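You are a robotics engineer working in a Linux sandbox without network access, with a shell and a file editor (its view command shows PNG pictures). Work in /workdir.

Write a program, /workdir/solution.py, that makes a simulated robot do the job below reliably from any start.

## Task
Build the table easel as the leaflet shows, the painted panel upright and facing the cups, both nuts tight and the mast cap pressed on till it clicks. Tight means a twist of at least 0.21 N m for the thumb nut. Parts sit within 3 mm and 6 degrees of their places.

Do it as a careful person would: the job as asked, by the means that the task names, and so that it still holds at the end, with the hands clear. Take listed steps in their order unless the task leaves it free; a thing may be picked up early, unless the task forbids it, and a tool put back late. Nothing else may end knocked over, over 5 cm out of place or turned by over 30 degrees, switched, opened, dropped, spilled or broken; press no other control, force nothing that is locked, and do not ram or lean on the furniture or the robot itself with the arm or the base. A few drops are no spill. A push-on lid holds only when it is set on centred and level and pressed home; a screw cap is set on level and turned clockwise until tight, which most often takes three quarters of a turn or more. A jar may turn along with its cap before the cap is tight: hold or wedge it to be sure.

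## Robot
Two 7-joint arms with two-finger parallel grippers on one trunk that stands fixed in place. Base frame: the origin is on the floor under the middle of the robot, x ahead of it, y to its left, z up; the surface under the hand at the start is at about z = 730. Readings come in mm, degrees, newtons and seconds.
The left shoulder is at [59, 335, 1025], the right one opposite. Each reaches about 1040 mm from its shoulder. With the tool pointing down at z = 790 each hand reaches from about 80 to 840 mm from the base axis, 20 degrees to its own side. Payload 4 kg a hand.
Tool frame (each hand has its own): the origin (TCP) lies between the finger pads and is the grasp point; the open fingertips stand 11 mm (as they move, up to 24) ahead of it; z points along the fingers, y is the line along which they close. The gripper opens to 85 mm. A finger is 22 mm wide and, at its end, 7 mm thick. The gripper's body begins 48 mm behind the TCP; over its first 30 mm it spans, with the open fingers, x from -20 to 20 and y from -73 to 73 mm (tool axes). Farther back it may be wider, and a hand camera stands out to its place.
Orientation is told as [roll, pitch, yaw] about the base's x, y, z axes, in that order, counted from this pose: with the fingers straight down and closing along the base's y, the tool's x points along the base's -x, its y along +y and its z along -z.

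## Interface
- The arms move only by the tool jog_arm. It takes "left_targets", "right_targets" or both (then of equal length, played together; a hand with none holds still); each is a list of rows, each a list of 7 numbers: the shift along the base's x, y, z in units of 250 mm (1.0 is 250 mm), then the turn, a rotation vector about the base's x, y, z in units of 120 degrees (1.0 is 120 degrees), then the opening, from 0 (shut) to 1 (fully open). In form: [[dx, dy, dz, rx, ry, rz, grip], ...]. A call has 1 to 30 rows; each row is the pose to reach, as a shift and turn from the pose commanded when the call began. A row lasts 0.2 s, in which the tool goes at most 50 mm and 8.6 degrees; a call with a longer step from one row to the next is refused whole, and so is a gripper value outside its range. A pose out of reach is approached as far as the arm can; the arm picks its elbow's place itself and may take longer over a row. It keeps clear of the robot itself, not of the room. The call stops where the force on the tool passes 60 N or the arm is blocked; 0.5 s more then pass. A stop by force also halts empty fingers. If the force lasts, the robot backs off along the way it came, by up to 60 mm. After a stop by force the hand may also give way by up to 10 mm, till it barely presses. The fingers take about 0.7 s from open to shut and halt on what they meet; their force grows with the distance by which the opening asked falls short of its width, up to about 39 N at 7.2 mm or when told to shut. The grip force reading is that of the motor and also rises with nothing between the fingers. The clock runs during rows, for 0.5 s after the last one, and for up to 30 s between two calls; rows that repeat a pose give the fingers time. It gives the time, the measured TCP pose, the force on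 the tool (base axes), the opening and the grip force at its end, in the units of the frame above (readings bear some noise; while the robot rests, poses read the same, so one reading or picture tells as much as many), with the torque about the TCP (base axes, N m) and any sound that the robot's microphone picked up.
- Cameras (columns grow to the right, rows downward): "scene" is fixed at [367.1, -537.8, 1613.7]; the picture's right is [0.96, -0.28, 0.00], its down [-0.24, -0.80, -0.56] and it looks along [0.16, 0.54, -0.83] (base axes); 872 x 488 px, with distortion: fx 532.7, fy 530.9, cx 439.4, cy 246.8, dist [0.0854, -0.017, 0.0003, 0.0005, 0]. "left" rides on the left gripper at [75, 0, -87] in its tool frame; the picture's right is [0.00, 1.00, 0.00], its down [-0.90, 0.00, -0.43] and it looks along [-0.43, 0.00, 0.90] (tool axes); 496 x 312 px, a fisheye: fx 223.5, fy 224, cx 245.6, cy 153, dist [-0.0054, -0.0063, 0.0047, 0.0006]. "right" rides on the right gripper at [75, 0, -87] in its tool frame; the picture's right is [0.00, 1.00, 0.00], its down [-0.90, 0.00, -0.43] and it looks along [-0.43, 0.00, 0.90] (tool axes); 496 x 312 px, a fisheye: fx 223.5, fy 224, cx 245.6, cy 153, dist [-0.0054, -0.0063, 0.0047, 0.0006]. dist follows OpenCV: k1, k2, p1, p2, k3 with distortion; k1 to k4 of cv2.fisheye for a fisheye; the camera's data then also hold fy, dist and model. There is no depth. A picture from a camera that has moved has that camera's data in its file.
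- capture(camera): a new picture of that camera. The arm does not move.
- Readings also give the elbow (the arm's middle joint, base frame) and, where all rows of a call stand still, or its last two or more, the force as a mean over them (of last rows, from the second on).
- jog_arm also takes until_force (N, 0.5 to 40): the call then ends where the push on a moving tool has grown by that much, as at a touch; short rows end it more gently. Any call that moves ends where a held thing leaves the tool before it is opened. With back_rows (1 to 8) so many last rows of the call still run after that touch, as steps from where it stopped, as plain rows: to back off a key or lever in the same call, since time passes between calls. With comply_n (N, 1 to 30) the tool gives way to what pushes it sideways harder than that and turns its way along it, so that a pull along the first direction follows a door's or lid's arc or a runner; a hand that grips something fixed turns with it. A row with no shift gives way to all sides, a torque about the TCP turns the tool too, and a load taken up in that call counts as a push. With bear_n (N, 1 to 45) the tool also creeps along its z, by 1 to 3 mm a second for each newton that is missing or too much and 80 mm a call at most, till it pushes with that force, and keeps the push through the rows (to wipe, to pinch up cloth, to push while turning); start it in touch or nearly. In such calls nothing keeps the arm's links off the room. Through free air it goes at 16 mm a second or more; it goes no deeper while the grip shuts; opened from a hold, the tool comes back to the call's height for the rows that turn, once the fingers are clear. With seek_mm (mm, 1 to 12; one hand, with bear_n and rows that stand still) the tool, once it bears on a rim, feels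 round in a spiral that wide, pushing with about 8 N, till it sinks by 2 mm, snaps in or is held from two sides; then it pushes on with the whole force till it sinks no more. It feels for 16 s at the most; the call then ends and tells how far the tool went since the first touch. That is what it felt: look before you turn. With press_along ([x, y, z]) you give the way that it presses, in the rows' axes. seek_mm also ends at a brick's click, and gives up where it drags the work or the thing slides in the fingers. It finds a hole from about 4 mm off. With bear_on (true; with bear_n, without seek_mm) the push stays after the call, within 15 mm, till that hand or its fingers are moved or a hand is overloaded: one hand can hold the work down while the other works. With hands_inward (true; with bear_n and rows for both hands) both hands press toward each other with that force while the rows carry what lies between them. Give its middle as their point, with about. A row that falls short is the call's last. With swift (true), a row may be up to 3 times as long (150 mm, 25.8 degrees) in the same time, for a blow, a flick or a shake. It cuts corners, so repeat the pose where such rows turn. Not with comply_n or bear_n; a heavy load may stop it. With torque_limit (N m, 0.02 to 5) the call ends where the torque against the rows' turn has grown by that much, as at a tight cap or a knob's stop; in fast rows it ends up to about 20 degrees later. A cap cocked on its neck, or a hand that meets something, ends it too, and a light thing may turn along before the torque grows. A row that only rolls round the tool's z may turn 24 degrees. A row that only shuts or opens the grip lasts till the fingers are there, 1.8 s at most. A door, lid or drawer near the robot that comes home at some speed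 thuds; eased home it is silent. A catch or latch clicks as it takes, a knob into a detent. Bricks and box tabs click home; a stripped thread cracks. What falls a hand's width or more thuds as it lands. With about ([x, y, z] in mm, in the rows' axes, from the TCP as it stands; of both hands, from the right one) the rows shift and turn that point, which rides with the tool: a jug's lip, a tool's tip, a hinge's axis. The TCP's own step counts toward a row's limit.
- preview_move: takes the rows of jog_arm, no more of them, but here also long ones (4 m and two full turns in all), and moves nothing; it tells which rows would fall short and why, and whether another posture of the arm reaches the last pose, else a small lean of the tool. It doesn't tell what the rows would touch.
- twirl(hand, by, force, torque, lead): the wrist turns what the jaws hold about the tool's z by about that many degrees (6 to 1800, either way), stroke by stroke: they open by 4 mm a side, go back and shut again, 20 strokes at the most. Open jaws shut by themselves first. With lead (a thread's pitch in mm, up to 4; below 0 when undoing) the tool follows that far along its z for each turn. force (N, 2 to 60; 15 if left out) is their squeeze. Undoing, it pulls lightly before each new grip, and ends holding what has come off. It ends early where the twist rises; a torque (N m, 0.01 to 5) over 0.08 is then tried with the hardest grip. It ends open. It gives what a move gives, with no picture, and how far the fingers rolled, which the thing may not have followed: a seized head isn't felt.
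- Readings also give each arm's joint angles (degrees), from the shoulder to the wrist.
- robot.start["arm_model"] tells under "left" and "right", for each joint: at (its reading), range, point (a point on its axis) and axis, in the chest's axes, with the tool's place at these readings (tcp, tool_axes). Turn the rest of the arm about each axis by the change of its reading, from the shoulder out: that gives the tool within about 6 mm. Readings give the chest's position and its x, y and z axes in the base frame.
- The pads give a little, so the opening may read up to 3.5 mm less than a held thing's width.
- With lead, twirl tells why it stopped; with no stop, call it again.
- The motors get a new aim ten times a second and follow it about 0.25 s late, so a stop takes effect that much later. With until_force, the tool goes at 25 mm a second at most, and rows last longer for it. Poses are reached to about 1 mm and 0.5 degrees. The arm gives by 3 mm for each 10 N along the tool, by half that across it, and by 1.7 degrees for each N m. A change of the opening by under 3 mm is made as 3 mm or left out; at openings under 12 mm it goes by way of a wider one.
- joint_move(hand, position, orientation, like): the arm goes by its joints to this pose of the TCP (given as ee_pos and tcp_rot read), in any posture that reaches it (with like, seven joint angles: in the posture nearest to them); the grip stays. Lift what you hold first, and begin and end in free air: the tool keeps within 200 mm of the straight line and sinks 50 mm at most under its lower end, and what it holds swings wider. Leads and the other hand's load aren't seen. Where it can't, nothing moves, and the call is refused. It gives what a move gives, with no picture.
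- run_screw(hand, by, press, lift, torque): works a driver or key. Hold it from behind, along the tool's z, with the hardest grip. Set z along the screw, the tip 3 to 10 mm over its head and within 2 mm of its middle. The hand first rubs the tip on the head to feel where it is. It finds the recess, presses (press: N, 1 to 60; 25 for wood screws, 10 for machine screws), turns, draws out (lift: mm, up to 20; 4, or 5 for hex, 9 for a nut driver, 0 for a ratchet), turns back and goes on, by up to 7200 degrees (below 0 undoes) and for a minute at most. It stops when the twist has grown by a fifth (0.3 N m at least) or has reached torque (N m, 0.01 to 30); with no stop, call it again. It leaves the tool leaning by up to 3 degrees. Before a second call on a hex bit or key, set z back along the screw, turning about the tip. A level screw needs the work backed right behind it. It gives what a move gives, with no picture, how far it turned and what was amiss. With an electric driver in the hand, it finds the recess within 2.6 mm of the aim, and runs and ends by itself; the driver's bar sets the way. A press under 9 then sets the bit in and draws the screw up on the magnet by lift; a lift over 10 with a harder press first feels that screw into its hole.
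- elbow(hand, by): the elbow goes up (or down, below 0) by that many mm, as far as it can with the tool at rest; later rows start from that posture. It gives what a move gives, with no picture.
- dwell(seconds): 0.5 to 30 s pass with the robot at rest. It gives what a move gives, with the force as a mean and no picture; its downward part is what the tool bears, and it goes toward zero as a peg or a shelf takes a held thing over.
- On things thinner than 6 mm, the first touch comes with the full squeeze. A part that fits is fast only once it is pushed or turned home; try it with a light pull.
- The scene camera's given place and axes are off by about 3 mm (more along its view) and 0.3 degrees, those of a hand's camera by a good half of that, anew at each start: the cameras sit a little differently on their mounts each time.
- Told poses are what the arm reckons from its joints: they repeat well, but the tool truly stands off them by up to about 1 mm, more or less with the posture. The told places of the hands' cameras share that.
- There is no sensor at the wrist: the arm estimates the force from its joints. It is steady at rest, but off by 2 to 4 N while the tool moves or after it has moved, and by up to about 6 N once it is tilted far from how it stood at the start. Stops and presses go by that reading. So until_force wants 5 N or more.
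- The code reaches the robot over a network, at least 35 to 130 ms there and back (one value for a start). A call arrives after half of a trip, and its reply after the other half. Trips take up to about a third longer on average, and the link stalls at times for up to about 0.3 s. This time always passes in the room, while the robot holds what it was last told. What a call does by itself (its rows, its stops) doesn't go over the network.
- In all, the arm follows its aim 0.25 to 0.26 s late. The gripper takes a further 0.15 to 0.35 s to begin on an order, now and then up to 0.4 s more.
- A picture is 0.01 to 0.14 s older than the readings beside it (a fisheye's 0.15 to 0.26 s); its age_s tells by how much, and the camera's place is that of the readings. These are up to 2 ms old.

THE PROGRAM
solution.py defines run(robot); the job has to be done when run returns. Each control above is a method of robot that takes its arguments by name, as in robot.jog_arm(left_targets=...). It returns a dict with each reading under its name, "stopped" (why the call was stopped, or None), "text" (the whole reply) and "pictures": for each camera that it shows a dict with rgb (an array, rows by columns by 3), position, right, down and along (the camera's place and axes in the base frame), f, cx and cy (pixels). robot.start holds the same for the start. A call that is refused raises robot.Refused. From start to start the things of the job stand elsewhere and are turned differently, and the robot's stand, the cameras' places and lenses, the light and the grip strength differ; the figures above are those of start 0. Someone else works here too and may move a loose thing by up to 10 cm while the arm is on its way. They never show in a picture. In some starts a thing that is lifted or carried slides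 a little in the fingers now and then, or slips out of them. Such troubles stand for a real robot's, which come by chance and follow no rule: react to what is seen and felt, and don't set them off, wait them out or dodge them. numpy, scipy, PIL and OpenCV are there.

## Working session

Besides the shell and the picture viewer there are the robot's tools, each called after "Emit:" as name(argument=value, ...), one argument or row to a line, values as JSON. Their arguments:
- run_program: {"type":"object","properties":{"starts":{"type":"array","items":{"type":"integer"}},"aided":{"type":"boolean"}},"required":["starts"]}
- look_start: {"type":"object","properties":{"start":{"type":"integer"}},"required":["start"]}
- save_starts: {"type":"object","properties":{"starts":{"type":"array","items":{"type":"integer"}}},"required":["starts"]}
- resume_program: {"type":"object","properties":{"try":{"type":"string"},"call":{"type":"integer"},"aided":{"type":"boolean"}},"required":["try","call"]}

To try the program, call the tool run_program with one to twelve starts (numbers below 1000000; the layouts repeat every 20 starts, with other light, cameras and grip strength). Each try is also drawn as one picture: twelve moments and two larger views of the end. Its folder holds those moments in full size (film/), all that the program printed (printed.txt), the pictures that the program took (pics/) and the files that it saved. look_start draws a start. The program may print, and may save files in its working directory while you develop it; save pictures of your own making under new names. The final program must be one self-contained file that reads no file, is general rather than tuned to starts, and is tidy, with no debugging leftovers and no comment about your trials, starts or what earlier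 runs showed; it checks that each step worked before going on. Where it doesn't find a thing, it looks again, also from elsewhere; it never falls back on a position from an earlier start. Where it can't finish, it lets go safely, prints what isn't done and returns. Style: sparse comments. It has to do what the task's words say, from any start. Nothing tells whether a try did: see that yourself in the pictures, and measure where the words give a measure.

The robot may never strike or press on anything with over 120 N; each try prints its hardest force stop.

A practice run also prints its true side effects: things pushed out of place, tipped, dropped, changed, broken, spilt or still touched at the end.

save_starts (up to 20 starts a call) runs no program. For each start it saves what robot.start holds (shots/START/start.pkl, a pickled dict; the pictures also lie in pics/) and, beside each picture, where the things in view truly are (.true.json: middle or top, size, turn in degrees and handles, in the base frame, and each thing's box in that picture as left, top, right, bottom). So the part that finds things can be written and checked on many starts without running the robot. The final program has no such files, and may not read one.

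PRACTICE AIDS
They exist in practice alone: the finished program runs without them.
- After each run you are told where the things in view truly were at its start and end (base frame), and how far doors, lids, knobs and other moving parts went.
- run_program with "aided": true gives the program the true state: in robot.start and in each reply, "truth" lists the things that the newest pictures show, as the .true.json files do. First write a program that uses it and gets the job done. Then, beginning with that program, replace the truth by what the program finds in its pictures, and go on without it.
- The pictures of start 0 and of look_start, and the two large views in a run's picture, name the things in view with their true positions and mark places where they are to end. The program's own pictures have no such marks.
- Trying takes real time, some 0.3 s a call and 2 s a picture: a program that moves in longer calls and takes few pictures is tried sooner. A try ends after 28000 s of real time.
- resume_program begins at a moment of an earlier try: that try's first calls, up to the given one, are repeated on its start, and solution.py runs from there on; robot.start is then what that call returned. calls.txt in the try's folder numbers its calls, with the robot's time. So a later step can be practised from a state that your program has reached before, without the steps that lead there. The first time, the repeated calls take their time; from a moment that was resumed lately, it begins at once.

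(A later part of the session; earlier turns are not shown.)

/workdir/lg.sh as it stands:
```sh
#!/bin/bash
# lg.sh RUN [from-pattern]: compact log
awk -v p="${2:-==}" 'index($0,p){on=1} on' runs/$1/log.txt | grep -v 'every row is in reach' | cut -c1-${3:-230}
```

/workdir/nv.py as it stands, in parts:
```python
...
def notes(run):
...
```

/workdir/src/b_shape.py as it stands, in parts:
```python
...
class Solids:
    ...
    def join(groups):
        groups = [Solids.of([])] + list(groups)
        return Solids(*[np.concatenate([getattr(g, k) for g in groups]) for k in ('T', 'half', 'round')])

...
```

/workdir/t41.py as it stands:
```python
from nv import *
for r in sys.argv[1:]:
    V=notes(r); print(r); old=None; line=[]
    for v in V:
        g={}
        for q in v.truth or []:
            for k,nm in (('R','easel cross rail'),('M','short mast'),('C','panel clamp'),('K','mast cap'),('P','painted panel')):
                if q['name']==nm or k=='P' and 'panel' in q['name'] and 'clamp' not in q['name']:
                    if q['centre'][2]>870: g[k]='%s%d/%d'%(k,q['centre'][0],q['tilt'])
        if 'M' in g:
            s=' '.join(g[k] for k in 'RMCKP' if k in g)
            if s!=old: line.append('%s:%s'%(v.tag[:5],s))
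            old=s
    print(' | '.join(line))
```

Emit:
run_program(
  starts=[2,7,16,6,12,13,15,17,18,34,23,29],
  aided=true,
)

```text
start 2: the program ran to its end; ended at 1159 s after 656 calls; force stops 0; side effects: none; picture: runs/024_start2/film.png
truly, at the start (base frame, mm): easel upright middle [552.0, 340.0, 752.0], turned -90.0 degrees; thick washer middle [415.0, -35.0, 752.0], turned -90.0 degrees; white water cup middle [443.0, -240.0, 759.0], turned -175.0 degrees; easel upright middle [552.0, 396.0, 752.0], turned -90.0 degrees; thick washer middle [415.0, -85.0, 752.0], turned -90.0 degrees; white water cup middle [745.0, 255.0, 749.0], turned -94.0 degrees; dark peg middle [503.0, -25.0, 750.0], turned -90.0 degrees; dark peg middle [503.0, -77.0, 750.0], turned -90.0 degrees; dark peg middle [487.0, -129.0, 750.0], turned -90.0 degrees; grooved ledge middle [425.0, 155.0, 757.0], turned -90.0 degrees; easel cross rail middle [466.0, 600.0, 746.0], turned 0.0 degrees; short mast middle [462.0, 527.0, 749.0], turned -90.0 degrees; painted panel middle [648.0, -145.0, 817.0], turned -90.0 degrees; panel clamp middle [558.0, 497.0, 753.0], turned -38.0 degrees; thumb nut middle [547.0, -150.0, 749.0], turned 75.0 degrees; thumb nut middle [384.0, -209.0, 749.0], turned 111.0 degrees
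truly, at the end (base frame, mm): easel upright middle [610.0, 65.0, 850.0], turned -92.0 degrees; thick washer middle [610.0, 65.0, 938.0], turned -93.0 degrees; white water cup middle [530.0, 119.0, 777.0], turned -161.0 degrees; easel upright middle [610.0, 245.0, 850.0], turned -93.0 degrees; white water cup middle [530.0, 191.0, 777.0], turned 71.0 degrees; dark peg middle [615.0, 154.0, 927.0], turned -90.0 degrees; grooved ledge middle [603.0, 155.0, 818.0], turned -90.0 degrees; easel cross rail middle [609.0, 154.0, 925.0], turned -90.0 degrees; short mast middle [610.0, 154.0, 958.0], turned -90.0 degrees; painted panel middle [588.0, 155.0, 888.0], turned -90.0 degrees; panel clamp middle [598.0, 154.0, 964.0], turned -90.0 degrees; thumb nut middle [610.0, 65.0, 947.0], turned 79.0 degrees; thumb nut middle [610.0, 245.0, 947.0], turned 129.0 degrees; mast cap middle [612.0, 154.0, 1003.0], turned -118.0 degrees

start 7: the program ran to its end; ended at 1067 s after 599 calls; force stops 0; side effects: none; picture: runs/024_start7/film.png
truly, at the start (base frame, mm): easel upright middle [602.0, 290.0, 752.0], turned -90.0 degrees; thick washer middle [465.0, -85.0, 752.0], turned -90.0 degrees; white water cup middle [430.0, -291.0, 759.0], turned -88.0 degrees; easel upright middle [602.0, 346.0, 752.0], turned -90.0 degrees; thick washer middle [465.0, -135.0, 752.0], turned -90.0 degrees; white water cup middle [689.0, -304.0, 759.0], turned 99.0 degrees; dark peg middle [553.0, -75.0, 750.0], turned -90.0 degrees; dark peg middle [553.0, -127.0, 750.0], turned -90.0 degrees; dark peg middle [537.0, -179.0, 750.0], turned -90.0 degrees; grooved ledge middle [475.0, 105.0, 757.0], turned -90.0 degrees; easel cross rail middle [590.0,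 410.0, 753.0], turned 0.0 degrees; short mast middle [512.0, 477.0, 749.0], turned -90.0 degrees; painted panel middle [698.0, -195.0, 817.0], turned -90.0 degrees; panel clamp middle [648.0, 507.0, 752.0], turned -145.0 degrees; thumb nut middle [539.0, -338.0, 744.0], turned 177.0 degrees; thumb nut middle [633.0, -249.0, 749.0], turned 78.0 degrees
truly, at the end (base frame, mm): easel upright middle [660.0, 15.0, 850.0], turned -92.0 degrees; white water cup middle [580.0, 141.0, 777.0], turned -73.0 degrees; easel upright middle [660.0, 195.0, 850.0], turned -93.0 degrees; thick washer middle [659.0, 195.0, 938.0], turned -99.0 degrees; white water cup middle [580.0, 68.0, 777.0], turned 113.0 degrees; grooved ledge middle [653.0, 105.0, 818.0], turned -90.0 degrees; easel cross rail middle [660.0, 104.0, 925.0], turned -89.0 degrees; short mast middle [660.0, 105.0, 958.0], turned -90.0 degrees; painted panel middle [637.0, 105.0, 888.0], turned -90.0 degrees; panel clamp middle [648.0, 104.0, 964.0], turned -90.0 degrees; thumb nut middle [660.0, 195.0, 947.0], turned 7.0 degrees; mast cap middle [662.0, 105.0, 1003.0], turned 20.0 degrees

start 16: the program ran to its end; ended at 1237 s after 701 calls; force stops 0; side effects: none; picture: runs/024_start16/film.png
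truly, at the start (base frame, mm): easel upright middle [652.0, 290.0, 752.0], turned -90.0 degrees; thick washer middle [515.0, -85.0, 752.0], turned -90.0 degrees; white water cup middle [569.0, -315.0, 759.0], turned 161.0 degrees; easel upright middle [652.0, 346.0, 752.0], turned -90.0 degrees; thick washer middle [515.0, -135.0, 752.0], turned -90.0 degrees; white water cup middle [845.0, -66.0, 749.0], turned -87.0 degrees; dark peg middle [603.0, -75.0, 750.0], turned -90.0 degrees; dark peg middle [603.0, -127.0, 750.0], turned -90.0 degrees; dark peg middle [587.0, -179.0, 750.0], turned -90.0 degrees; grooved ledge middle [498.0, 121.0, 757.0], turned -70.0 degrees; easel cross rail middle [640.0, 410.0, 753.0], turned 0.0 degrees; short mast middle [562.0, 477.0, 749.0], turned -90.0 degrees; painted panel middle [749.0, -195.0, 817.0], turned -90.0 degrees; panel clamp middle [686.0, 491.0, 753.0], turned 83.0 degrees; thumb nut middle [500.0, -179.0, 749.0], turned 31.0 degrees; thumb nut middle [659.0, -238.0, 749.0], turned 131.0 degrees
truly, at the end (base frame, mm): easel upright middle [689.0, 16.0, 850.0], turned -92.0 degrees; white water cup middle [608.0, 140.0, 777.0], turned 178.0 degrees; easel upright middle [687.0, 195.0, 850.0], turned -92.0 degrees; thick washer middle [686.0, 195.0, 938.0], turned -85.0 degrees; white water cup middle [609.0, 68.0, 777.0], turned -71.0 degrees; dark peg middle [693.0, 106.0, 927.0], turned -90.0 degrees; grooved ledge middle [681.0, 105.0, 818.0], turned -90.0 degrees; easel cross rail middle [687.0, 106.0, 925.0], turned -89.0 degrees; short mast middle [688.0, 106.0, 958.0], turned -89.0 degrees; painted panel middle [664.0, 105.0, 888.0], turned -90.0 degrees; panel clamp middle [675.0, 106.0, 964.0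], turned -89.0 degrees; thumb nut middle [687.0, 195.0, 947.0], turned 38.0 degrees; thumb nut middle [688.0, 16.0, 947.0], turned 132.0 degrees; mast cap middle [689.0, 105.0, 1004.0], turned 96.0 degrees

start 6: the program ran to its end; ended at 1220 s after 684 calls; force stops 0; side effects: none; picture: runs/024_start6/film.png
truly, at the start (base frame, mm): easel upright middle [502.0, 240.0, 752.0], turned -90.0 degrees; thick washer middle [365.0, -135.0, 752.0], turned -90.0 degrees; white water cup middle [459.0, -304.0, 759.0], turned -84.0 degrees; easel upright middle [502.0, 296.0, 752.0], turned -90.0 degrees; thick washer middle [365.0, -185.0, 752.0], turned -90.0 degrees; white water cup middle [551.0, -315.0, 759.0], turned -45.0 degrees; dark peg middle [453.0, -125.0, 750.0], turned -90.0 degrees; dark peg middle [453.0, -177.0, 750.0], turned -90.0 degrees; dark peg middle [437.0, -229.0, 750.0], turned -90.0 degrees; grooved ledge middle [375.0, 55.0, 757.0], turned -90.0 degrees; easel cross rail middle [490.0, 360.0, 753.0], turned 0.0 degrees; short mast middle [412.0, 427.0, 749.0], turned -90.0 degrees; painted panel middle [598.0, -245.0, 817.0], turned -90.0 degrees; panel clamp middle [373.0, 497.0, 743.0], turned -25.0 degrees; thumb nut middle [390.0, -273.0, 749.0], turned -95.0 degrees; thumb nut middle [352.0, -227.0, 749.0], turned -13.0 degrees
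truly, at the end (base frame, mm): easel upright middle [560.0, -34.0, 850.0], turned -92.0 degrees; white water cup middle [480.0, 19.0, 777.0], turned -69.0 degrees; easel upright middle [559.0, 146.0, 850.0], turned -92.0 degrees; thick washer middle [560.0, 145.0, 938.0], turned -102.0 degrees; white water cup middle [480.0, 91.0, 777.0], turned -30.0 degrees; grooved ledge middle [553.0, 56.0, 818.0], turned -90.0 degrees; easel cross rail middle [560.0, 55.0, 925.0], turned -89.0 degrees; short mast middle [561.0, 55.0, 958.0], turned -89.0 degrees; painted panel middle [537.0, 56.0, 888.0], turned -90.0 degrees; panel clamp middle [549.0, 54.0, 964.0], turned -89.0 degrees; thumb nut middle [559.0, 146.0, 947.0], turned -95.0 degrees; mast cap middle [562.0, 55.0, 1003.0], turned -40.0 degrees

start 12: the program ran to its end; ended at 1162 s after 646 calls; force stops 0; side effects: none; picture: runs/024_start12/film.png
truly, at the start (base frame, mm): easel upright middle [502.0, 240.0, 752.0], turned -90.0 degrees; thick washer middle [365.0, -135.0, 752.0], turned -90.0 degrees; white water cup middle [480.0, -338.0, 759.0], turned 59.0 degrees; easel upright middle [502.0, 296.0, 752.0], turned -90.0 degrees; thick washer middle [365.0, -185.0, 752.0], turned -90.0 degrees; white water cup middle [654.0, -212.0, 759.0], turned -149.0 degrees; dark peg middle [453.0, -125.0, 750.0], turned -90.0 degrees; dark peg middle [453.0, -177.0, 750.0], turned -90.0 degrees; dark peg middle [437.0, -229.0, 750.0], turned -90.0 degrees; grooved ledge middle [325.0, 79.0, 757.0], turned 80.0 degrees; easel cross rail middle [490.0, 360.0, 753.0], turned 0.0 degrees; short mast middle [412.0, 427.0, 749.0], turned -90.0 degrees; painted panel middle [599.0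, -245.0, 817.0], turned -90.0 degrees; panel clamp middle [518.0, 427.0, 753.0], turned -90.0 degrees; thumb nut middle [418.0, -52.0, 749.0], turned -5.0 degrees; thumb nut middle [501.0, -234.0, 749.0], turned 148.0 degrees
truly, at the end (base frame, mm): easel upright middle [560.0, -35.0, 850.0], turned -92.0 degrees; white water cup middle [480.0, 91.0, 777.0], turned 74.0 degrees; easel upright middle [560.0, 145.0, 850.0], turned -93.0 degrees; thick washer middle [560.0, 145.0, 938.0], turned -80.0 degrees; white water cup middle [481.0, 19.0, 777.0], turned -142.0 degrees; grooved ledge middle [553.0, 55.0, 818.0], turned -90.0 degrees; easel cross rail middle [560.0, 54.0, 925.0], turned -90.0 degrees; short mast middle [561.0, 54.0, 958.0], turned -90.0 degrees; painted panel middle [537.0, 55.0, 888.0], turned -90.0 degrees; panel clamp middle [549.0, 55.0, 964.0], turned -90.0 degrees; thumb nut middle [560.0, -35.0, 947.0], turned -13.0 degrees; thumb nut middle [560.0, 145.0, 947.0], turned 172.0 degrees; mast cap middle [562.0, 54.0, 1003.0], turned -108.0 degrees

start 13: the program ran to its end; ended at 1134 s after 627 calls; force stops 0; side effects: none; picture: runs/024_start13/film.png
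truly, at the start (base frame, mm): easel upright middle [602.0, 290.0, 752.0], turned -90.0 degrees; thick washer middle [465.0, -85.0, 752.0], turned -90.0 degrees; white water cup middle [570.0, -321.0, 759.0], turned 31.0 degrees; easel upright middle [602.0, 346.0, 752.0], turned -90.0 degrees; thick washer middle [465.0, -135.0, 752.0], turned -90.0 degrees; white water cup middle [688.0, -85.0, 759.0], turned 178.0 degrees; dark peg middle [553.0, -75.0, 750.0], turned -90.0 degrees; dark peg middle [553.0, -127.0, 750.0], turned -90.0 degrees; dark peg middle [537.0, -179.0, 750.0], turned -90.0 degrees; grooved ledge middle [480.0, 139.0, 757.0], turned 97.0 degrees; easel cross rail middle [658.0, 432.0, 753.0], turned 4.0 degrees; short mast middle [512.0, 477.0, 749.0], turned -90.0 degrees; painted panel middle [698.0, -195.0, 817.0], turned -90.0 degrees; panel clamp middle [706.0, 536.0, 744.0], turned 176.0 degrees; thumb nut middle [507.0, -311.0, 749.0], turned 72.0 degrees; thumb nut middle [428.0, -267.0, 749.0], turned 116.0 degrees
truly, at the end (base frame, mm): easel upright middle [660.0, 15.0, 850.0], turned -92.0 degrees; white water cup middle [580.0, 141.0, 777.0], turned 46.0 degrees; easel upright middle [660.0, 195.0, 850.0], turned -93.0 degrees; thick washer middle [660.0, 195.0, 938.0], turned -79.0 degrees; white water cup middle [580.0, 69.0, 777.0], turned -166.0 degrees; grooved ledge middle [653.0, 105.0, 818.0], turned -90.0 degrees; easel cross rail middle [660.0, 105.0, 925.0], turned -90.0 degrees; short mast middle [661.0, 104.0, 958.0], turned -90.0 degrees; painted panel middle [637.0, 104.0, 888.0], turned -90.0 degrees; panel clamp middle [649.0, 104.0, 964.0], turned -90.0 degrees; thumb nut middle [660.0, 15.0, 947.0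], turned 74.0 degrees; thumb nut middle [660.0, 195.0, 947.0], turned 174.0 degrees; mast cap middle [662.0, 104.0, 1003.0], turned 108.0 degrees

start 15: the program ran to its end; ended at 1235 s after 767 calls; force stops 0; side effects: none; picture: runs/024_start15/film.png
truly, at the start (base frame, mm): easel upright middle [552.0, 240.0, 752.0], turned -90.0 degrees; thick washer middle [415.0, -135.0, 752.0], turned -90.0 degrees; white water cup middle [524.0, -357.0, 759.0], turned 96.0 degrees; easel upright middle [552.0, 296.0, 752.0], turned -90.0 degrees; thick washer middle [415.0, -185.0, 752.0], turned -90.0 degrees; white water cup middle [606.0, -277.0, 759.0], turned -83.0 degrees; dark peg middle [503.0, -125.0, 750.0], turned -90.0 degrees; dark peg middle [503.0, -177.0, 750.0], turned -90.0 degrees; dark peg middle [487.0, -229.0, 750.0], turned -90.0 degrees; grooved ledge middle [425.0, 91.0, 757.0], turned -74.0 degrees; easel cross rail middle [540.0, 360.0, 753.0], turned 0.0 degrees; short mast middle [462.0, 427.0, 749.0], turned -90.0 degrees; painted panel middle [649.0, -245.0, 817.0], turned -90.0 degrees; panel clamp middle [549.0, 499.0, 745.0], turned 94.0 degrees; thumb nut middle [366.0, -357.0, 742.0], turned -107.0 degrees; thumb nut middle [457.0, -340.0, 749.0], turned 25.0 degrees
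truly, at the end (base frame, mm): easel upright middle [610.0, -35.0, 850.0], turned -92.0 degrees; thick washer middle [610.0, -35.0, 938.0], turned -97.0 degrees; white water cup middle [530.0, 92.0, 777.0], turned 126.0 degrees; easel upright middle [610.0, 145.0, 850.0], turned -93.0 degrees; white water cup middle [531.0, 19.0, 777.0], turned -82.0 degrees; grooved ledge middle [603.0, 55.0, 818.0], turned -90.0 degrees; easel cross rail middle [610.0, 55.0, 925.0], turned -90.0 degrees; short mast middle [610.0, 55.0, 958.0], turned 90.0 degrees; painted panel middle [589.0, 55.0, 888.0], turned -90.0 degrees; panel clamp middle [598.0, 55.0, 965.0], turned -90.0 degrees; thumb nut middle [610.0, 145.0, 947.0], turned 57.0 degrees; thumb nut middle [610.0, -35.0, 947.0], turned 19.0 degrees; mast cap middle [610.0, 55.0, 1003.0], turned -135.0 degrees

start 17: the program ran to its end; ended at 477 s after 317 calls; force stops 0; side effects: none; picture: runs/024_start17/film.png
truly, at the start (base frame, mm): easel upright middle [602.0, 290.0, 752.0], turned -90.0 degrees; thick washer middle [465.0, -85.0, 752.0], turned -90.0 degrees; white water cup middle [523.0, -246.0, 759.0], turned -15.0 degrees; easel upright middle [602.0, 346.0, 752.0], turned -90.0 degrees; thick washer middle [465.0, -135.0, 752.0], turned -90.0 degrees; white water cup middle [776.0, -224.0, 747.0], turned 142.0 degrees; dark peg middle [553.0, -75.0, 750.0], turned -90.0 degrees; dark peg middle [553.0, -127.0, 750.0], turned -90.0 degrees; dark peg middle [537.0, -179.0, 750.0], turned -90.0 degrees; grooved ledge middle [475.0, 105.0, 757.0], turned -90.0 degrees; easel cross rail middle [590.0, 410.0, 753.0], turned 0.0 degrees; short mast middle [512.0, 477.0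, 749.0], turned -90.0 degrees; painted panel middle [698.0, -195.0, 817.0], turned -90.0 degrees; panel clamp middle [437.0, 533.0, 744.0], turned -96.0 degrees; thumb nut middle [454.0, -315.0, 749.0], turned -164.0 degrees; thumb nut middle [636.0, -142.0, 749.0], turned -121.0 degrees
truly, at the end (base frame, mm): easel upright middle [660.0, 15.0, 850.0], turned -90.0 degrees; thick washer middle [660.0, 15.0, 938.0], turned -86.0 degrees; white water cup middle [523.0, -246.0, 759.0], turned -15.0 degrees; easel upright middle [660.0, 195.0, 850.0], turned -90.0 degrees; thick washer middle [660.0, 194.0, 938.0], turned -94.0 degrees; white water cup middle [776.0, -224.0, 747.0], turned 142.0 degrees; dark peg middle [656.0, 15.0, 799.0], turned -89.0 degrees; dark peg middle [657.0, 195.0, 799.0], turned -89.0 degrees; dark peg middle [537.0, -180.0, 750.0], turned -93.0 degrees; grooved ledge middle [653.0, 104.0, 818.0], turned -90.0 degrees; easel cross rail middle [660.0, 104.0, 925.0], turned -90.0 degrees; short mast middle [512.0, 477.0, 749.0], turned -90.0 degrees; painted panel middle [697.0, -195.0, 817.0], turned -90.0 degrees; panel clamp middle [437.0, 533.0, 744.0], turned -96.0 degrees; thumb nut middle [454.0, -315.0, 749.0], turned -164.0 degrees; thumb nut middle [636.0, -142.0, 749.0], turned -121.0 degrees
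Not done: the washer was lost; still to fit: washer, nut, mast, peg, panel, clamp, cap, cup

start 18: the program ran to its end; ended at 1316 s after 704 calls; force stops 0; side effects: none; picture: runs/024_start18/film.png
truly, at the start (base frame, mm): easel upright middle [552.0, 290.0, 752.0], turned -90.0 degrees; thick washer middle [415.0, -85.0, 752.0], turned -90.0 degrees; white water cup middle [392.0, -306.0, 759.0], turned 121.0 degrees; easel upright middle [552.0, 346.0, 752.0], turned -90.0 degrees; thick washer middle [415.0, -135.0, 752.0], turned -90.0 degrees; white water cup middle [726.0, -149.0, 747.0], turned 36.0 degrees; dark peg middle [503.0, -75.0, 750.0], turned -90.0 degrees; dark peg middle [503.0, -127.0, 750.0], turned -90.0 degrees; dark peg middle [487.0, -179.0, 750.0], turned -90.0 degrees; grooved ledge middle [425.0, 105.0, 757.0], turned -90.0 degrees; easel cross rail middle [565.0, 407.0, 753.0], turned 9.0 degrees; short mast middle [462.0, 477.0, 749.0], turned -90.0 degrees; painted panel middle [648.0, -195.0, 817.0], turned -90.0 degrees; panel clamp middle [404.0, 375.0, 749.0], turned 76.0 degrees; thumb nut middle [366.0, -117.0, 742.0], turned -17.0 degrees; thumb nut middle [568.0, -221.0, 749.0], turned 94.0 degrees
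truly, at the end (base frame, mm): easel upright middle [610.0, 15.0, 850.0], turned -92.0 degrees; white water cup middle [531.0, 141.0, 777.0], turned 134.0 degrees; easel upright middle [611.0, 195.0, 850.0], turned -93.0 degrees; thick washer middle [610.0, 194.0, 938.0], turned -99.0 degrees; white water cup middle [530.0, 69.0, 777.0], turned 51.0 degrees; dark peg middle [616.0, 104.0, 927.0], turned -91.0 degrees; grooved ledge middle [603.0, 105.0, 818.0], turned -90.0 degrees; easel cross rail middle [610.0, 104.0, 925.0], turned -90.0 degrees; short mast middle [611.0, 104.0, 958.0], turned -90.0 degrees; painted panel middle [588.0, 105.0, 888.0], turned -90.0 degrees; panel clamp middle [599.0, 105.0, 964.0], turned -90.0 degrees; thumb nut middle [611.0, 195.0, 947.0], turned 21.0 degrees; mast cap middle [612.0, 104.0, 1003.0], turned 19.0 degrees

start 34: the program ran to its end; ended at 955 s after 561 calls; force stops 0; side effects: none; picture: runs/024_start34/film.png
truly, at the start (base frame, mm): easel upright middle [652.0, 190.0, 752.0], turned -90.0 degrees; thick washer middle [515.0, -185.0, 752.0], turned -90.0 degrees; white water cup middle [608.0, -441.0, 753.0], turned 86.0 degrees; easel upright middle [652.0, 246.0, 752.0], turned -90.0 degrees; thick washer middle [515.0, -235.0, 752.0], turned -90.0 degrees; white water cup middle [842.0, -274.0, 747.0], turned 164.0 degrees; dark peg middle [603.0, -175.0, 750.0], turned -90.0 degrees; dark peg middle [603.0, -227.0, 750.0], turned -90.0 degrees; dark peg middle [587.0, -279.0, 750.0], turned -90.0 degrees; grooved ledge middle [485.0, 17.0, 757.0], turned -92.0 degrees; easel cross rail middle [544.0, 339.0, 753.0], turned 179.0 degrees; short mast middle [562.0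, 377.0, 749.0], turned -90.0 degrees; painted panel middle [748.0, -295.0, 817.0], turned -90.0 degrees; panel clamp middle [761.0, 448.0, 743.0], turned -11.0 degrees; thumb nut middle [690.0, -270.0, 749.0], turned 146.0 degrees; thumb nut middle [466.0, -432.0, 740.0], turned 106.0 degrees
truly, at the end (base frame, mm): easel upright middle [672.0, -84.0, 850.0], turned -92.0 degrees; thick washer middle [672.0, -84.0, 938.0], turned -90.0 degrees; white water cup middle [608.0, -442.0, 753.0], turned 85.0 degrees; easel upright middle [672.0, 96.0, 850.0], turned -92.0 degrees; thick washer middle [672.0, 96.0, 938.0], turned -53.0 degrees; white water cup middle [842.0, -274.0, 747.0], turned 164.0 degrees; dark peg middle [668.0, -84.0, 799.0], turned -92.0 degrees; dark peg middle [668.0, 96.0, 799.0], turned -90.0 degrees; dark peg middle [677.0, 6.0, 926.0], turned -91.0 degrees; grooved ledge middle [665.0, 6.0, 818.0], turned -90.0 degrees; easel cross rail middle [672.0, 6.0, 925.0], turned 90.0 degrees; short mast middle [672.0, 6.0, 958.0], turned -90.0 degrees; painted panel middle [747.0, -295.0, 817.0], turned -90.0 degrees; panel clamp middle [761.0, 448.0, 743.0], turned -11.0 degrees; thumb nut middle [672.0, -84.0, 947.0], turned 129.0 degrees; thumb nut middle [672.0, 96.0, 947.0], turned -124.0 degrees
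Not done: there is no way to take the panel; still to fit: panel, clamp, cap, cup

start 23: the program ran to its end; ended at 1124 s after 636 calls; force stops 0; side effects: none; picture: runs/024_start23/film.png
truly, at the start (base frame, mm): easel upright middle [502.0, 340.0, 752.0], turned -90.0 degrees; thick washer middle [365.0, -35.0, 752.0], turned -90.0 degrees; white water cup middle [471.0, -177.0, 759.0], turned 151.0 degrees; easel upright middle [502.0, 396.0, 752.0], turned -90.0 degrees; thick washer middle [365.0, -85.0, 752.0], turned -90.0 degrees; white water cup middle [545.0, -133.0, 759.0], turned 109.0 degrees; dark peg middle [453.0, -25.0, 750.0], turned -90.0 degrees; dark peg middle [453.0, -77.0, 750.0], turned -90.0 degrees; dark peg middle [437.0, -129.0, 750.0], turned -90.0 degrees; grooved ledge middle [375.0, 155.0, 757.0], turned -90.0 degrees; easel cross rail middle [490.0, 460.0, 753.0], turned 0.0 degrees; short mast middle [412.0, 527.0, 749.0], turned -90.0 degrees; painted panel middle [598.0, -145.0, 817.0], turned -90.0 degrees; panel clamp middle [556.0, 603.0, 743.0], turned 11.0 degrees; thumb nut middle [506.0, -236.0, 749.0], turned 112.0 degrees; thumb nut middle [326.0, -106.0, 749.0], turned 88.0 degrees
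truly, at the end (base frame, mm): easel upright middle [560.0, 245.0, 850.0], turned -92.0 degrees; thick washer middle [561.0, 65.0, 938.0], turned -71.0 degrees; white water cup middle [480.0, 191.0, 777.0], turned 167.0 degrees; easel upright middle [561.0, 65.0, 850.0], turned -92.0 degrees; thick washer middle [559.0, 245.0, 938.0], turned -71.0 degrees; white water cup middle [481.0, 118.0, 777.0], turned 124.0 degrees; dark peg middle [553.0, 245.0, 799.0], turned -89.0 degrees; dark peg middle [566.0, 154.0, 927.0], turned -90.0 degrees; grooved ledge middle [553.0, 155.0, 818.0], turned -90.0 degrees; easel cross rail middle [560.0, 155.0, 925.0], turned -89.0 degrees; short mast middle [561.0, 155.0, 958.0], turned -89.0 degrees; painted panel middle [538.0, 155.0, 888.0], turned -89.0 degrees; panel clamp middle [549.0, 154.0, 964.0], turned -89.0 degrees; thumb nut middle [560.0, 245.0, 947.0], turned 138.0 degrees; thumb nut middle [561.0, 65.0, 947.0], turned 71.0 degrees; mast cap middle [562.0, 155.0, 1003.0], turned -129.0 degrees

start 29: the program ran to its end; ended at 1201 s after 686 calls; force stops 0; side effects: none; picture: runs/024_start29/film.png
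truly, at the start (base frame, mm): easel upright middle [602.0, 340.0, 752.0], turned -90.0 degrees; thick washer middle [465.0, -35.0, 752.0], turned -90.0 degrees; white water cup middle [619.0, -314.0, 749.0], turned -5.0 degrees; easel upright middle [602.0, 396.0, 752.0], turned -90.0 degrees; thick washer middle [465.0, -85.0, 752.0], turned -90.0 degrees; white water cup middle [780.0, 41.0, 752.0], turned -86.0 degrees; dark peg middle [553.0, -25.0, 750.0], turned -90.0 degrees; dark peg middle [553.0, -77.0, 750.0], turned -90.0 degrees; dark peg middle [537.0, -129.0, 750.0], turned -90.0 degrees; grooved ledge middle [475.0, 155.0, 757.0], turned -90.0 degrees; easel cross rail middle [590.0, 460.0, 753.0], turned 0.0 degrees; short mast middle [512.0, 527.0, 749.0], turned -90.0 degrees; painted panel middle [698.0, -145.0, 817.0], turned -90.0 degrees; panel clamp middle [602.0, 583.0, 747.0], turned -24.0 degrees; thumb nut middle [541.0, -269.0, 749.0], turned 71.0 degrees; thumb nut middle [506.0, -189.0, 749.0], turned -64.0 degrees
truly, at the end (base frame, mm): easel upright middle [660.0, 65.0, 850.0], turned -92.0 degrees; white water cup middle [580.0, 191.0, 777.0], turned 105.0 degrees; easel upright middle [660.0, 245.0, 850.0], turned -93.0 degrees; thick washer middle [660.0, 245.0, 938.0], turned -70.0 degrees; white water cup middle [580.0, 119.0, 777.0], turned -29.0 degrees; grooved ledge middle [653.0, 155.0, 818.0], turned -90.0 degrees; easel cross rail middle [660.0, 155.0, 925.0], turned -90.0 degrees; short mast middle [661.0, 154.0, 958.0], turned -90.0 degrees; painted panel middle [637.0, 155.0, 888.0], turned -90.0 degrees; panel clamp middle [649.0, 154.0, 964.0], turned -90.0 degrees; thumb nut middle [660.0, 245.0, 947.0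], turned 105.0 degrees; mast cap middle [662.0, 154.0, 1003.0], turned 8.0 degrees
```

```bash
cd /workdir; cat anom.sh; ./lg.sh 024_start17 "('washer', -1" 170 | grep -v "every row" | head -50
```

```text
#!/bin/bash
# anom.sh RUN_start* : anomalies per step
for d in "$@"; do echo "## $d"; awk '/^==/{s=$2 $3; next} /moved|not there|misfit|again|STOP|blocked|caught|recover|restage|no easel|home True|shown|pressed|heard|END|Error|slip/ && !/torque grew/ && !/heard.*snap/{ if (s!=p) printf "\n%s ", s; p=s; gsub(/ +/," "); printf "|%s", substr($0,1,W)} END{print ""}' W=${W:-64} runs/$d/log.txt; done
== ('washer', -1) t=338.5 cpu=58 mem=187
plan ('washer', -1) right w22 [-0.04 -3.86  3.04] c19.0 (z[ 0.2  0.1 -1. ] x[-0.8 -0.5 -0.3] s397) (z[ 0.2  0.1 -1. ] x[-0.8 -0.5 -0.3] s657) (35.99999999094916, 35.99999
350 take #[60] washer m0.68 e[ 0.3  0.1 -0.6] t0/0 [ 0.1  0.6  0.  -0.   0.   0. ]
   grip 20.8 21.99999999094916 [ 0.76  0.16  0.35 -0.33 -0.05  0.09]
   slip? 0.74 0.10 [ 1.7  0.7 -0.3 -0.1  0.1  0.1]
360 sight #[62] washer m0.12 e[-0.4 -0.5 -0.6] t0/2 upright m0.62 e[-0. -0.  0.] t0/0 hold [-0.2 -0.1 -0.   0.  -0.2 -0. ] site [ 0.2  1.1 -0.   0.   0.   0. ]
   slip? 0.81 0.15 [ 1.6  0.9 -0.8 -0.1  0.2  0. ]
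362 sight #[63] washer m0.05 e[ 0.4  0.3 -0.5] t0/2 upright m0.63 e[ 0.  -0.1  0. ] t0/0 hold [-0.2 -0.1 -0.1 -0.  -0.  -0. ] site [-0.2  0.1 -0.   0.   0.   0. ]
   home False left -0.6 off [-0.4  0.5 -0. ] [-0.8 -0.9 -0.7] [ 0.33 -0.07  0.14]
369 done #[64] washer m0.32 e[-0.8 -0.2 -0.1] t0/0 [-0.4 -0.5 -0.1  0.  -0.   0. ]
== ('washer', 1) t=368.9 cpu=60 mem=187
plan ('washer', 1) left w22 [0. 0. 2.] c16.6 (z[-0.  0. -1.] x[-0.9  0.4  0. ] s625) (z[ 0. -0. -1.] x[-0.9  0.4 -0. ] s666) (35.99999999096286, 35.99999999096286)
378 take #[65] washer m0.58 e[ 0.3  0.1 -0.5] t0/0 [ 0.   0.5 -0.  -0.  -0.   0. ]
   grip 20.8 21.99999999096286 [ 0.25 -0.53  0.17 -0.22  0.04  0.1 ]
397 sight #[67] washer m0.00 e[ 0.3  0.3 -0.7] t0/0 upright m0.38 e[ 0.6 -0.7 -0. ] t0/0 hold [ 0.2 -0.2  0.3  0.  -0.2 -0. ] site [-0.5 -0.1  0.   0.   0.   0. ]
398 sight #[68] washer m0.00 e[-0.4  0.3 -0.7] t0/0 upright m0.29 e[ 0.2 -0.3 -0. ] t0/0 hold [ 0.  0. -0. -0.  0. -0.] site [-0.7  0.7 -0.   0.   0.   0. ]
   home False left -1.8 off [-0.  -0.4  0. ] [ 0.2 -0.1 -0.5] [0.16 0.16 0.11]
406 done #[69] washer m0.02 e[-0.2  0.  -0. ] t0/0 [-0.  -0.8  0.   0.  -0.  -0. ]
415 again #[70] washer m0.24 e[-0.3 -0.1 -0.1] t0/0
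418 again #[71] washer m0.06 e[-0.2  0.1 -0.2] t0/0
washer
washer
washer
   unwound left [  23.   38.   93.   78.  141. -102.    2.] [-43.  20. -28.  75.   9.  88. 136.] 18.7s (0.5099019513592383, 0.3740256085600026)
washer
EXC Traceback (most recent call last):
  File "solution.py", line 2209, in persist
    if action(self.examined(thing)):
       ~~~~~~^^^^^^^^^^^^^^^^^^^^^^
  File "solution.py", line 2251, in attempt
    self.finish(way.arm, step)
    ~~~~~~~~~~~^^^^^^^^^^^^^^^
  File "solution.py", line 2279, in finish
    raise Astray
<run_path>.Astray

During handling of the above exception, another exception occurred:

Traceback (most recent call last):
  File "solution.py", line 2541, in run
    builder.build()
    ~~~~~~~~~~~~~^^
  File "<string>", line 25, in _build
  File "solution.py", line 2512, in build
    self.fit(step)
    ~~~~~~~~^^^^^^
  File "<string>", line 21, in _fit
  File "solution.py", line 2254, in fit
    self.persist(attempt, choose)
    ~~~~~~~~~~~~^^^^^^^^^^^^^^^^^
```

```bash
cd /workdir && ./lg.sh 024_start34 "('panel', 0" 200 | head -40; cat > t43.py <<'E'
from nv import *
for r in sys.argv[1:]:
    V=notes(r); old={}; line=[]
    for v in V:
        ups=[q for q in v.truth or [] if 'upright' in q['name'] and q['centre'][2]>840]
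        for q in v.truth or []:
            if 'peg' in q['name'] and 790<q['centre'][2]<805:
                u=[p for p in ups if abs(p['centre'][1]-q['centre'][1])<4]
                if u and abs(q['centre'][0]-u[0]['centre'][0])<14:
                    k='L' if q['centre'][1]>np.mean([p['centre'][1] for p in ups]) else 'R'; d=q['centre'][0]-u[0]['centre'][0]
                    if len(ups)==2 and old.get(k)!=d: line.append('%s#%d %s%+d'%(v.tag[:4],v.number,k,d)); old[k]=d
    print(r[4:],' | '.join(line))
E
python t43.py $(ls runs | grep ^024) | cut -c1-330
```

```text
== ('panel', 0) t=946.0 cpu=63 mem=200
EXC Traceback (most recent call last):
  File "solution.py", line 2541, in run
    builder.build()
    ~~~~~~~~~~~~~^^
  File "<string>", line 25, in _build
  File "solution.py", line 2512, in build
    self.fit(step)
    ~~~~~~~~^^^^^^
  File "<string>", line 21, in _fit
  File "solution.py", line 2254, in fit
    self.persist(attempt, choose)
    ~~~~~~~~~~~~^^^^^^^^^^^^^^^^^
  File "solution.py", line 2209, in persist
    if action(self.examined(thing)):
       ~~~~~~^^^^^^^^^^^^^^^^^^^^^^
  File "solution.py", line 2237, in attempt
    self.restage(thing, track)
    ~~~~~~~~~~~~^^^^^^^^^^^^^^
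  File "solution.py", line 1962, in restage
    raise Failed('there is no way to take the panel')
<run_path>.Failed: there is no way to take the panel

END 954.7 ['there is no way to take the panel; still to fit: panel, clamp, cap, cup']
start12 prob#40 R-3 | done#41 R-6 | prob#47 L-6 | done#48 L-5 | angl#53 R-7 | angl#53 L-4 | done#84 L-5 | tigh#85 L-4
start13 prob#27 R-4 | done#28 R-3 | prob#34 L-5 | done#35 L-3 | angl#40 L-4 | tigh#78 R-2 | done#84 R-3 | sigh#87 R-2 | prob#89 R-3 | watc#94 R-2 | face#126 R-3
start15 prob#27 R-3 | done#28 R-2 | prob#34 L-4 | done#35 L-3 | angl#40 R-3 | angl#40 L-2 | sigh#53 L-3 | sigh#54 R-4 | sigh#57 R-3 | sigh#67 R-4 | done#81 R-3 | tigh#82 L-2 | angl#110 R-2 | done#111 R-3
start16 prob#36 R-7 | prob#37 R-4 | done#38 R-3 | prob#44 L-2 | done#73 R-4 | tigh#74 R-3 | tigh#74 L-1 | sigh#80 L-2 | done#81 R-4 | done#81 L-3 | tigh#82 L-2 | angl#87 R-3 | angl#87 L-3 | done#88 R-4 | done#88 L-2 | prob#97 R-3 | prob#97 L-3 | done#98 R-4 | done#98 L-2 | angl#109 R-3 | done#122 R-4 | face#131 L-3
start17 prob#39 R-3 | done#40 R-2 | prob#46 L-4 | done#47 L-3 | sigh#52 L-4 | angl#53 R-4 | done#54 R-3 | done#54 L-3 | done#64 R-4
start18 prob#40 R-3 | prob#47 R-2 | prob#47 L-13 | prob#48 L-5 | done#49 L-4 | angl#54 R-3 | done#55 L-3 | done#65 L-4 | tigh#78 L-3 | done#118 L-2 | done#124 L-3
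start2 prob#37 R-4 | done#38 R-2 | prob#44 L-5 | done#45 L-3 | angl#50 R-3 | angl#50 L-4 | done#80 R-4 | tigh#81 R-3 | angl#93 R-4 | done#94 R-3 | prob#99 R-1 | prob#99 L-2 | sigh#100 R-3 | sigh#100 L-4
start23 prob#35 R-5 | done#36 R-3 | prob#42 L-5 | done#43 L-3 | angl#48 R-4 | done#54 L-6 | done#71 R-3 | tigh#79 R-2 | tigh#79 L-7 | angl#84 R-3 | angl#84 L-6 | done#85 R-2 | done#85 L-7 | angl#105 L-6 | done#127 L-7
start29 prob#34 R-2 | prob#41 L-2 | done#54 R-3 | done#54 L-3 | angl#90 R-2 | angl#90 L-2 | done#91 R-3 | done#91 L-3 | prob#96 R+0 | prob#96 L+0 | sigh#97 R-3 | sigh#97 L-3 | prob#98 R-2 | prob#98 L-2 | done#100 R-3 | done#100 L-3 | done#106 L-2 | done#134 L-3
start34 prob#49 R-5 | prob#56 L-3 | done#57 L-2 | done#63 R-4 | done#63 L-3 | tigh#88 L-4 | done#96 L-5 | tigh#97 L-4
start6 prob#31 R-5 | done#32 R-3 | prob#38 L-4 | done#39 L-3 | tigh#81 R-2 | tigh#81 L-1 | no e#85 L-2 | done#94 L-3 | angl#100 L-2 | sigh#104 L-3 | prob#107 L-2 | watc#111 L-3 | done#122 L-2 | done#129 L-3 | done#135 L-2
start7 prob#27 R-3 | done#28 R-2 | prob#34 L-5 | done#35 L-3 | angl#40 R-3 | tigh#65 L-4 | angl#78 L-3 | done#79 L-4 | done#92 L-3 | face#122 L-4
```

```bash
cd /workdir && cat > t44.py <<'E'
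from nv import *
V=notes(sys.argv[1]); a,b=map(int,sys.argv[2].split(','))
for v in V:
    if a<=v.number<=b:
        print(v.number,v.tag[:6],' '.join('%s%s/%d'%(q['name'].split()[-1][:3],np.array(q['centre']).astype(int),q['tilt']) for q in v.truth or [] if any(k in q['name'] for k in sys.argv[3:]) and q['centre'][2]>785))
E
python t44.py 024_start12 38,54 peg upright ledge; ./lg.sh 024_start12 "('peg', -1" 190 | head -12;  python t44.py 024_start23 41,55 peg upright ledge; ./lg.sh 024_start23 "('ledge', 0" 150 | head -18
```

```text
38 sight upr[560 -35 850]/0 upr[560 145 850]/0 peg[520 -36 800]/90
39 probe upr[560 -35 850]/0 upr[560 145 850]/0 peg[539 -36 799]/91
40 probe upr[562 -35 850]/1 upr[560 145 850]/0 peg[559 -35 800]/91
41 done upr[560 -35 850]/0 upr[560 145 850]/0 peg[554 -35 800]/93
42 take upr[560 -35 850]/0 upr[560 145 850]/0 peg[554 -35 800]/93
44 sight upr[560 -35 850]/0 upr[560 145 850]/0 peg[554 -35 800]/93 peg[504 144 800]/90
45 sight upr[560 -35 850]/0 upr[560 145 850]/0 peg[554 -35 800]/93 peg[519 145 801]/90
46 probe upr[560 -35 850]/0 upr[560 145 850]/0 peg[554 -35 800]/93 peg[539 145 800]/90
47 probe upr[560 -35 850]/0 upr[563 145 850]/2 peg[554 -35 800]/93 peg[557 145 800]/90
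48 done upr[560 -35 850]/0 upr[561 145 850]/0 peg[554 -35 800]/93 peg[556 145 800]/93
49 take upr[560 -35 850]/0 upr[561 145 850]/0 peg[554 -35 800]/93 peg[556 145 800]/93
51 sight upr[560 -35 850]/0 upr[561 145 850]/0 peg[554 -35 800]/93 peg[556 145 800]/93 led[496  55 989]/15
52 sight upr[560 -35 850]/0 upr[561 145 850]/0 peg[554 -35 800]/93 peg[556 145 800]/93 led[549  56 977]/16
53 angled upr[561 -35 850]/0 upr[561 145 850]/1 peg[554 -35 800]/93 peg[557 145 800]/92 led[554  55 916]/4
54 done upr[560 -35 850]/0 upr[560 145 850]/0 peg[553 -35 799]/90 peg[556 145 799]/90 led[554  55 818]/1
== ('peg', -1) t=203.4 cpu=71 mem=185
plan ('peg', -1) right w15.2 [  0.   0. -12.] c14.4 (z[ 0.3 -0.  -1. ] x[-1.   0.  -0.3] s361) (z[ 0.3  0.5 -0.8] x[-1.   0.1 -0.2] s422) (29.2, 29.2)
212 take #[35] peg m0.53 e[ 1.3 -0.2 -0.2] t90/90 [ 0.5 -0.2  0.1 -0.  -0.1 -0.1]
   grip 15.9 15.2 [-0.21  0.24 -0.22 -0.12 -0.34  0.15]
220 sight #[37] peg m0.60 e[ 1.4 -0.1  1.2] t90/90 upright m0.58 e[ 1.7 -0.1  0.1] t0/0 hold [-0.7  0.  -0.6 -0.  -0.2 -0.1] site [ 1.2 -1.   0.2  0.2 -0.   0.4]
221 sight #[38] peg m0.59 e[1.2 0.7 0.5] t90/90 upright m0.56 e[1.7 0.2 0.1] t0/0 hold [-0.1 -0.1 -0.1  0.  -0.   0. ] site [ 0.   0.1 -0.  -0.  -0.   0.2]
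224 probe #[39] peg m0.51 e[1.5 0.7 1.2] t90/91 upright m0.43 e[1.7 0.2 0.1] t0/0 False depth 10.6/11.0 yield -0.4 [ 0.1 -0.9  0.7]
227 probe #[40] peg m0.50 e[ 1.1 -0.   0.6] t90/91 upright m0.60 e[-0.3  0.2  0.1] t0/1 False depth 30.1/31.0 yield -0.3 [-0.5  0.6  0.8]
230 done #[41] peg m0.31 e[ 4.6  0.6 -0.1] t90/93 [-1.4  0.4 -0.2 -0.  -0.   0.1]
== ('peg', 1) t=230.1 cpu=73 mem=190
   unwound right [  3.  19.  41.  77. 167. -88. -24.] [-43.  20. -28.  75.   9.  88. 136.] 12.2s (0.43588989435404907, 0.19999999999616758)
plan ('peg', 1) right w15.2 [  0.   0. -12.] c14.4 (z[ 0.3  0.  -1. ] x[-1.  -0.  -0.3] s333) (z[ 0.3  0.5 -0.8] x[-1.   0.1 -0.2] s512) (29.2, 29.2)
41 probe upr[560 245 850]/0 upr[561  65 850]/0 peg[558  66 800]/93 peg[539 245 800]/90
42 probe upr[563 245 850]/2 upr[561  65 850]/0 peg[558  66 800]/93 peg[558 245 800]/90
43 done upr[560 245 850]/0 upr[561  65 850]/0 peg[558  66 800]/93 peg[557 245 800]/93
44 take upr[560 245 850]/0 upr[561  65 850]/0 peg[558  66 800]/93 peg[557 245 800]/93
46 sight upr[560 245 850]/0 upr[561  65 850]/0 peg[558  66 800]/93 peg[557 245 800]/93 led[495 155 989]/15
47 sight upr[560 245 850]/0 upr[561  65 850]/0 peg[558  66 800]/93 peg[557 245 800]/93 led[548 155 976]/15
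48 angled upr[560 245 850]/0 upr[562  65 850]/1 peg[558  66 800]/92 peg[557 245 800]/93 led[554 155 916]/4
49 done upr[560 245 850]/0 upr[561  65 850]/0 peg[557  65 799]/90 peg[557 245 799]/90 led[554 155 818]/1
50 take upr[560 245 850]/0 upr[561  65 850]/0 peg[557  65 799]/90 peg[557 245 799]/90 led[554 155 818]/1
52 sight upr[560 245 850]/0 upr[561  65 850]/0 peg[557  65 799]/90 peg[557 245 799]/90 led[554 155 818]/1
53 sight upr[560 245 850]/0 upr[561  65 850]/0 peg[557  65 799]/90 peg[557 245 799]/90 led[554 155 818]/1
54 done upr[560 245 850]/0 upr[561  65 850]/0 peg[557  65 799]/90 peg[554 244 799]/90 led[553 155 818]/1
55 take upr[560 245 850]/0 upr[561  65 850]/0 peg[557  65 799]/90 peg[554 244 799]/90 led[553 155 818]/1
== ('ledge', 0) t=267.4 cpu=87 mem=178
plan ('ledge', 0) left w50 [ -7. -11.  10.] c8.4 (z[-0.   0.1 -1. ] x[0.  1.  0.1] s387) (z[-0.   0.1 -1. ] x[-0.   1.   0.1] s552) (64, 64)
278 take #[44] ledge m0.71 e[-0.6 -0.2 -0.1] t0/0 [-0.9  0.3 -0.  -0.2  0.1 -0.1]
   grip 50.0 50 [-0.21  0.13  0.82  0.02  0.24 -0.03]
287 sight #[46] ledge m0.57 e[-0.3  0.1 -0.1] t15/15 upright m0.00 e[-0.6  0.  -0. ] t0/0 upright m0.63 e[-0.9 -0.7 -0.1] t0/0 hold [ 0.   0.2  0.2  0
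289 sight #[47] ledge m0.59 e[ 0.2 -0.1 -0.4] t15/15 upright m0.00 e[-0.1  0.6  0. ] t0/0 upright m0.54 e[-0.5 -0.1 -0.1] t0/0 hold [ 0.  -0.   0.1  0
   landed True 1.0 0.9 [-2.9 -0.2 -1. ] [ 0.26 -0.24  0.13]
   peck 0.0 0.1 sunk 5.4 [-1.   0.2  0.1] [-0.03  0.11  0.25]
   drawn 3.5 [-0.2 -0.7 -4.3] [0.16 0.08 0.05]
306 angled #[48] ledge m0.63 e[-0.2 -0.2 -0.5] t4/4 False [12.53 14.87] [ 0.   1.  -1.6] [-0.1   0.19  0.15]
   home False left -0.7 off [ 0.9 -0.4  0. ] [-2.4 -0.9 -2.4] [0.11 0.13 0.  ]
314 done #[49] ledge m0.58 e[-0.3  0.   0.5] t0/1 [ 0.1  0.3 -0.  -0.3  0.1 -0.1]
== ('rail', 0) t=313.7 cpu=90 mem=178
plan ('rail', 0) left w26 [ 0.  0. 11.] c5.3 (z[-0.  0. -1.] x[-1. -0.  0.] s452) (z[-0.  0. -1.] x[-0.  1.  0.] s579) (40, 40)
   miss [ 0.66  0.97 -0.43  0.45 -0.27  0.06]
321 take #[50] rail m0.88 e[ 0.1 -0.7 -0.1] t0/0 [ 0.2  0.   0.  -0.  -0.1 -0. ]
   grip 25.9 26 [ 1.   -0.1  -0.35 -0.02 -0.18  0.1 ]
331 sight #[52] rail m0.76 e[-0.2 -0.  -0.2] t0/0 upright m0.00 e[-1.2  1.   0. ] t0/0 upright m0.00 e[-0.6  1.  -0. ] t0/0 hold [0.2 0.  0.1 0.  0.1 
```

```bash
cd /workdir && python t41.py $(ls runs | grep "^024" | grep -v "17\|34") | awk 'NR%2{printf "%s ",substr($0,5)} !(NR%2){n=split($0,a," \\| "); s=""; for(i=n-3;i<=n;i++) s=s " | " a[i]; print s}'; grep -h "faced\|nudged" runs/024_start{2,7,16,6,12,15}/log.txt | cut -c1-150
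```

```text
start12  | sight:R560/0 M560/0 C548/13 P536/2 | angle:R560/0 M561/1 C550/0 P535/3 | done:R560/0 M560/0 C548/4 P537/2 | faced:R560/0 M561/1 C549/5 P537/1
start13  | angle:R660/0 M661/1 C650/1 P635/3 | done:R660/0 M661/1 C648/5 P637/2 | done:R660/0 M660/0 C648/4 P637/2 | faced:R660/0 M661/1 C649/5 P637/2
start15  | done:R610/0 M610/0 C598/4 P587/2 | sight:R610/0 M610/0 C598/5 P587/2 | done:R610/0 M610/1 C598/5 P587/2 | faced:R610/0 M610/0 C598/4 P589/0
start16  | angle:R687/0 M688/2 C677/1 P663/3 | done:R687/0 M687/0 C675/5 P664/2 | done:R687/0 M687/0 C675/4 P664/3 | faced:R687/0 M688/2 C675/6 P664/2
start18  | done:R611/0 M611/1 C599/5 P588/2 | done:R610/0 M611/1 C599/5 P588/2 | done:R610/0 M611/1 C599/5 P587/2 | faced:R610/0 M611/1 C599/5 P588/1
start2  | sight:R609/0 M609/0 C597/13 P585/3 | angle:R609/0 M610/2 C600/0 P585/3 | done:R609/0 M610/1 C598/5 P587/2 | faced:R609/0 M610/2 C598/6 P588/1
start23  | done:R560/0 M560/1 C548/5 P537/2 | sight:R560/0 M560/0 C548/4 P537/2 | done:R560/0 M560/1 C548/5 P537/2 | faced:R560/0 M561/2 C549/6 P538/1
start29  | sight:R660/0 M661/1 C649/5 P637/2 | done:R660/0 M661/0 C648/5 P637/2 | done:R660/0 M660/1 C648/5 P637/2 | faced:R660/0 M661/2 C649/6 P637/2
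start6  | angle:R560/0 M560/0 C549/1 P535/3 | done:R560/0 M560/0 C548/4 P537/2 | done:R560/0 M560/0 C548/4 P536/2 | faced:R560/0 M561/2 C549/6 P537/1
start7  | angle:R660/0 M661/1 C650/1 P635/3 | done:R660/0 M660/0 C648/4 P637/2 | done:R660/0 M660/0 C648/4 P636/2 | faced:R660/0 M660/1 C648/5 P637/2
1107 faced #[133] panel m0.80 e[ 1.2 -0.5  1.4] t3/2 ledge m0.78 e[ 1.3 -0.6  0.4] t0/1 [-1.47  0.19  1.03]
   nudged left 3.9 [ 0.6  1.7 -0.1] [-0.28  0.18  0.03]
1136 faced #[135] panel m0.78 e[ 0.2 -1.2  0.6] t1/1 ledge m0.81 e[-0.1 -1.4  0.1] t0/1 [0.06 0.33 0.57]
1008 faced #[120] panel m0.80 e[-0.5 -0.   0.8] t3/2 ledge m0.70 e[-0.8  0.2  0.2] t0/1 [-1.89  0.67  0.65]
   nudged left 3.8 [2.5 0.8 1.5] [-0.03  0.23 -0.05]
1044 faced #[122] panel m0.73 e[-1.8  0.   0.5] t2/2 ledge m0.67 e[-2.4 -0.3  0.1] t0/1 [-0.49  0.16  0.49]
1178 faced #[129] panel m0.79 e[-0.5 -0.5  0.9] t3/3 ledge m0.66 e[-0.7  0.2  0.3] t0/1 [-2.05 -0.73  0.67]
   nudged left 3.9 [ 0.8 -1.   0.7] [ 0.01 -0.3   0.05]
1214 faced #[131] panel m0.69 e[-1.6  0.6  0.5] t2/2 ledge m0.66 e[-2.5  1.1  0.1] t0/1 [-1.15 -0.65  0.56]
1159 faced #[142] panel m0.73 e[-0.3 -0.2  1.3] t3/2 ledge m0.73 e[-0.7 -0.3  0.4] t0/1 [-1.97  0.89  0.92]
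   nudged left 4.0 [ 0.3 -0.5 -0.5] [ 0.12 -0.18  0.02]
1197 faced #[144] panel m0.67 e[-1.8 -1.   0.4] t2/1 ledge m0.70 e[-2.5 -1.1 -0.1] t0/1 [-0.43 -0.21  0.54]
1102 faced #[130] panel m0.76 e[-0.7  0.3  0.8] t3/2 ledge m0.71 e[-0.5 -0.2  0.1] t0/1 [-1.54 -0.67  0.71]
   nudged left 4.1 [ 1.5 -0.9  1.4] [0.11 0.16 0.17]
1139 faced #[132] panel m0.80 e[ 0.2 -1.   0.9] t1/1 ledge m0.77 e[-0.5 -0.8  0.3] t0/1 [-0.45 -0.41  0.67]
1225 faced #[153] panel m0.72 e[-2.6  0.3  0.7] t2/0 ledge m0.66 e[-2.4  0.2 -0. ] t0/1 [ 0.33 -0.01  0.66]
```

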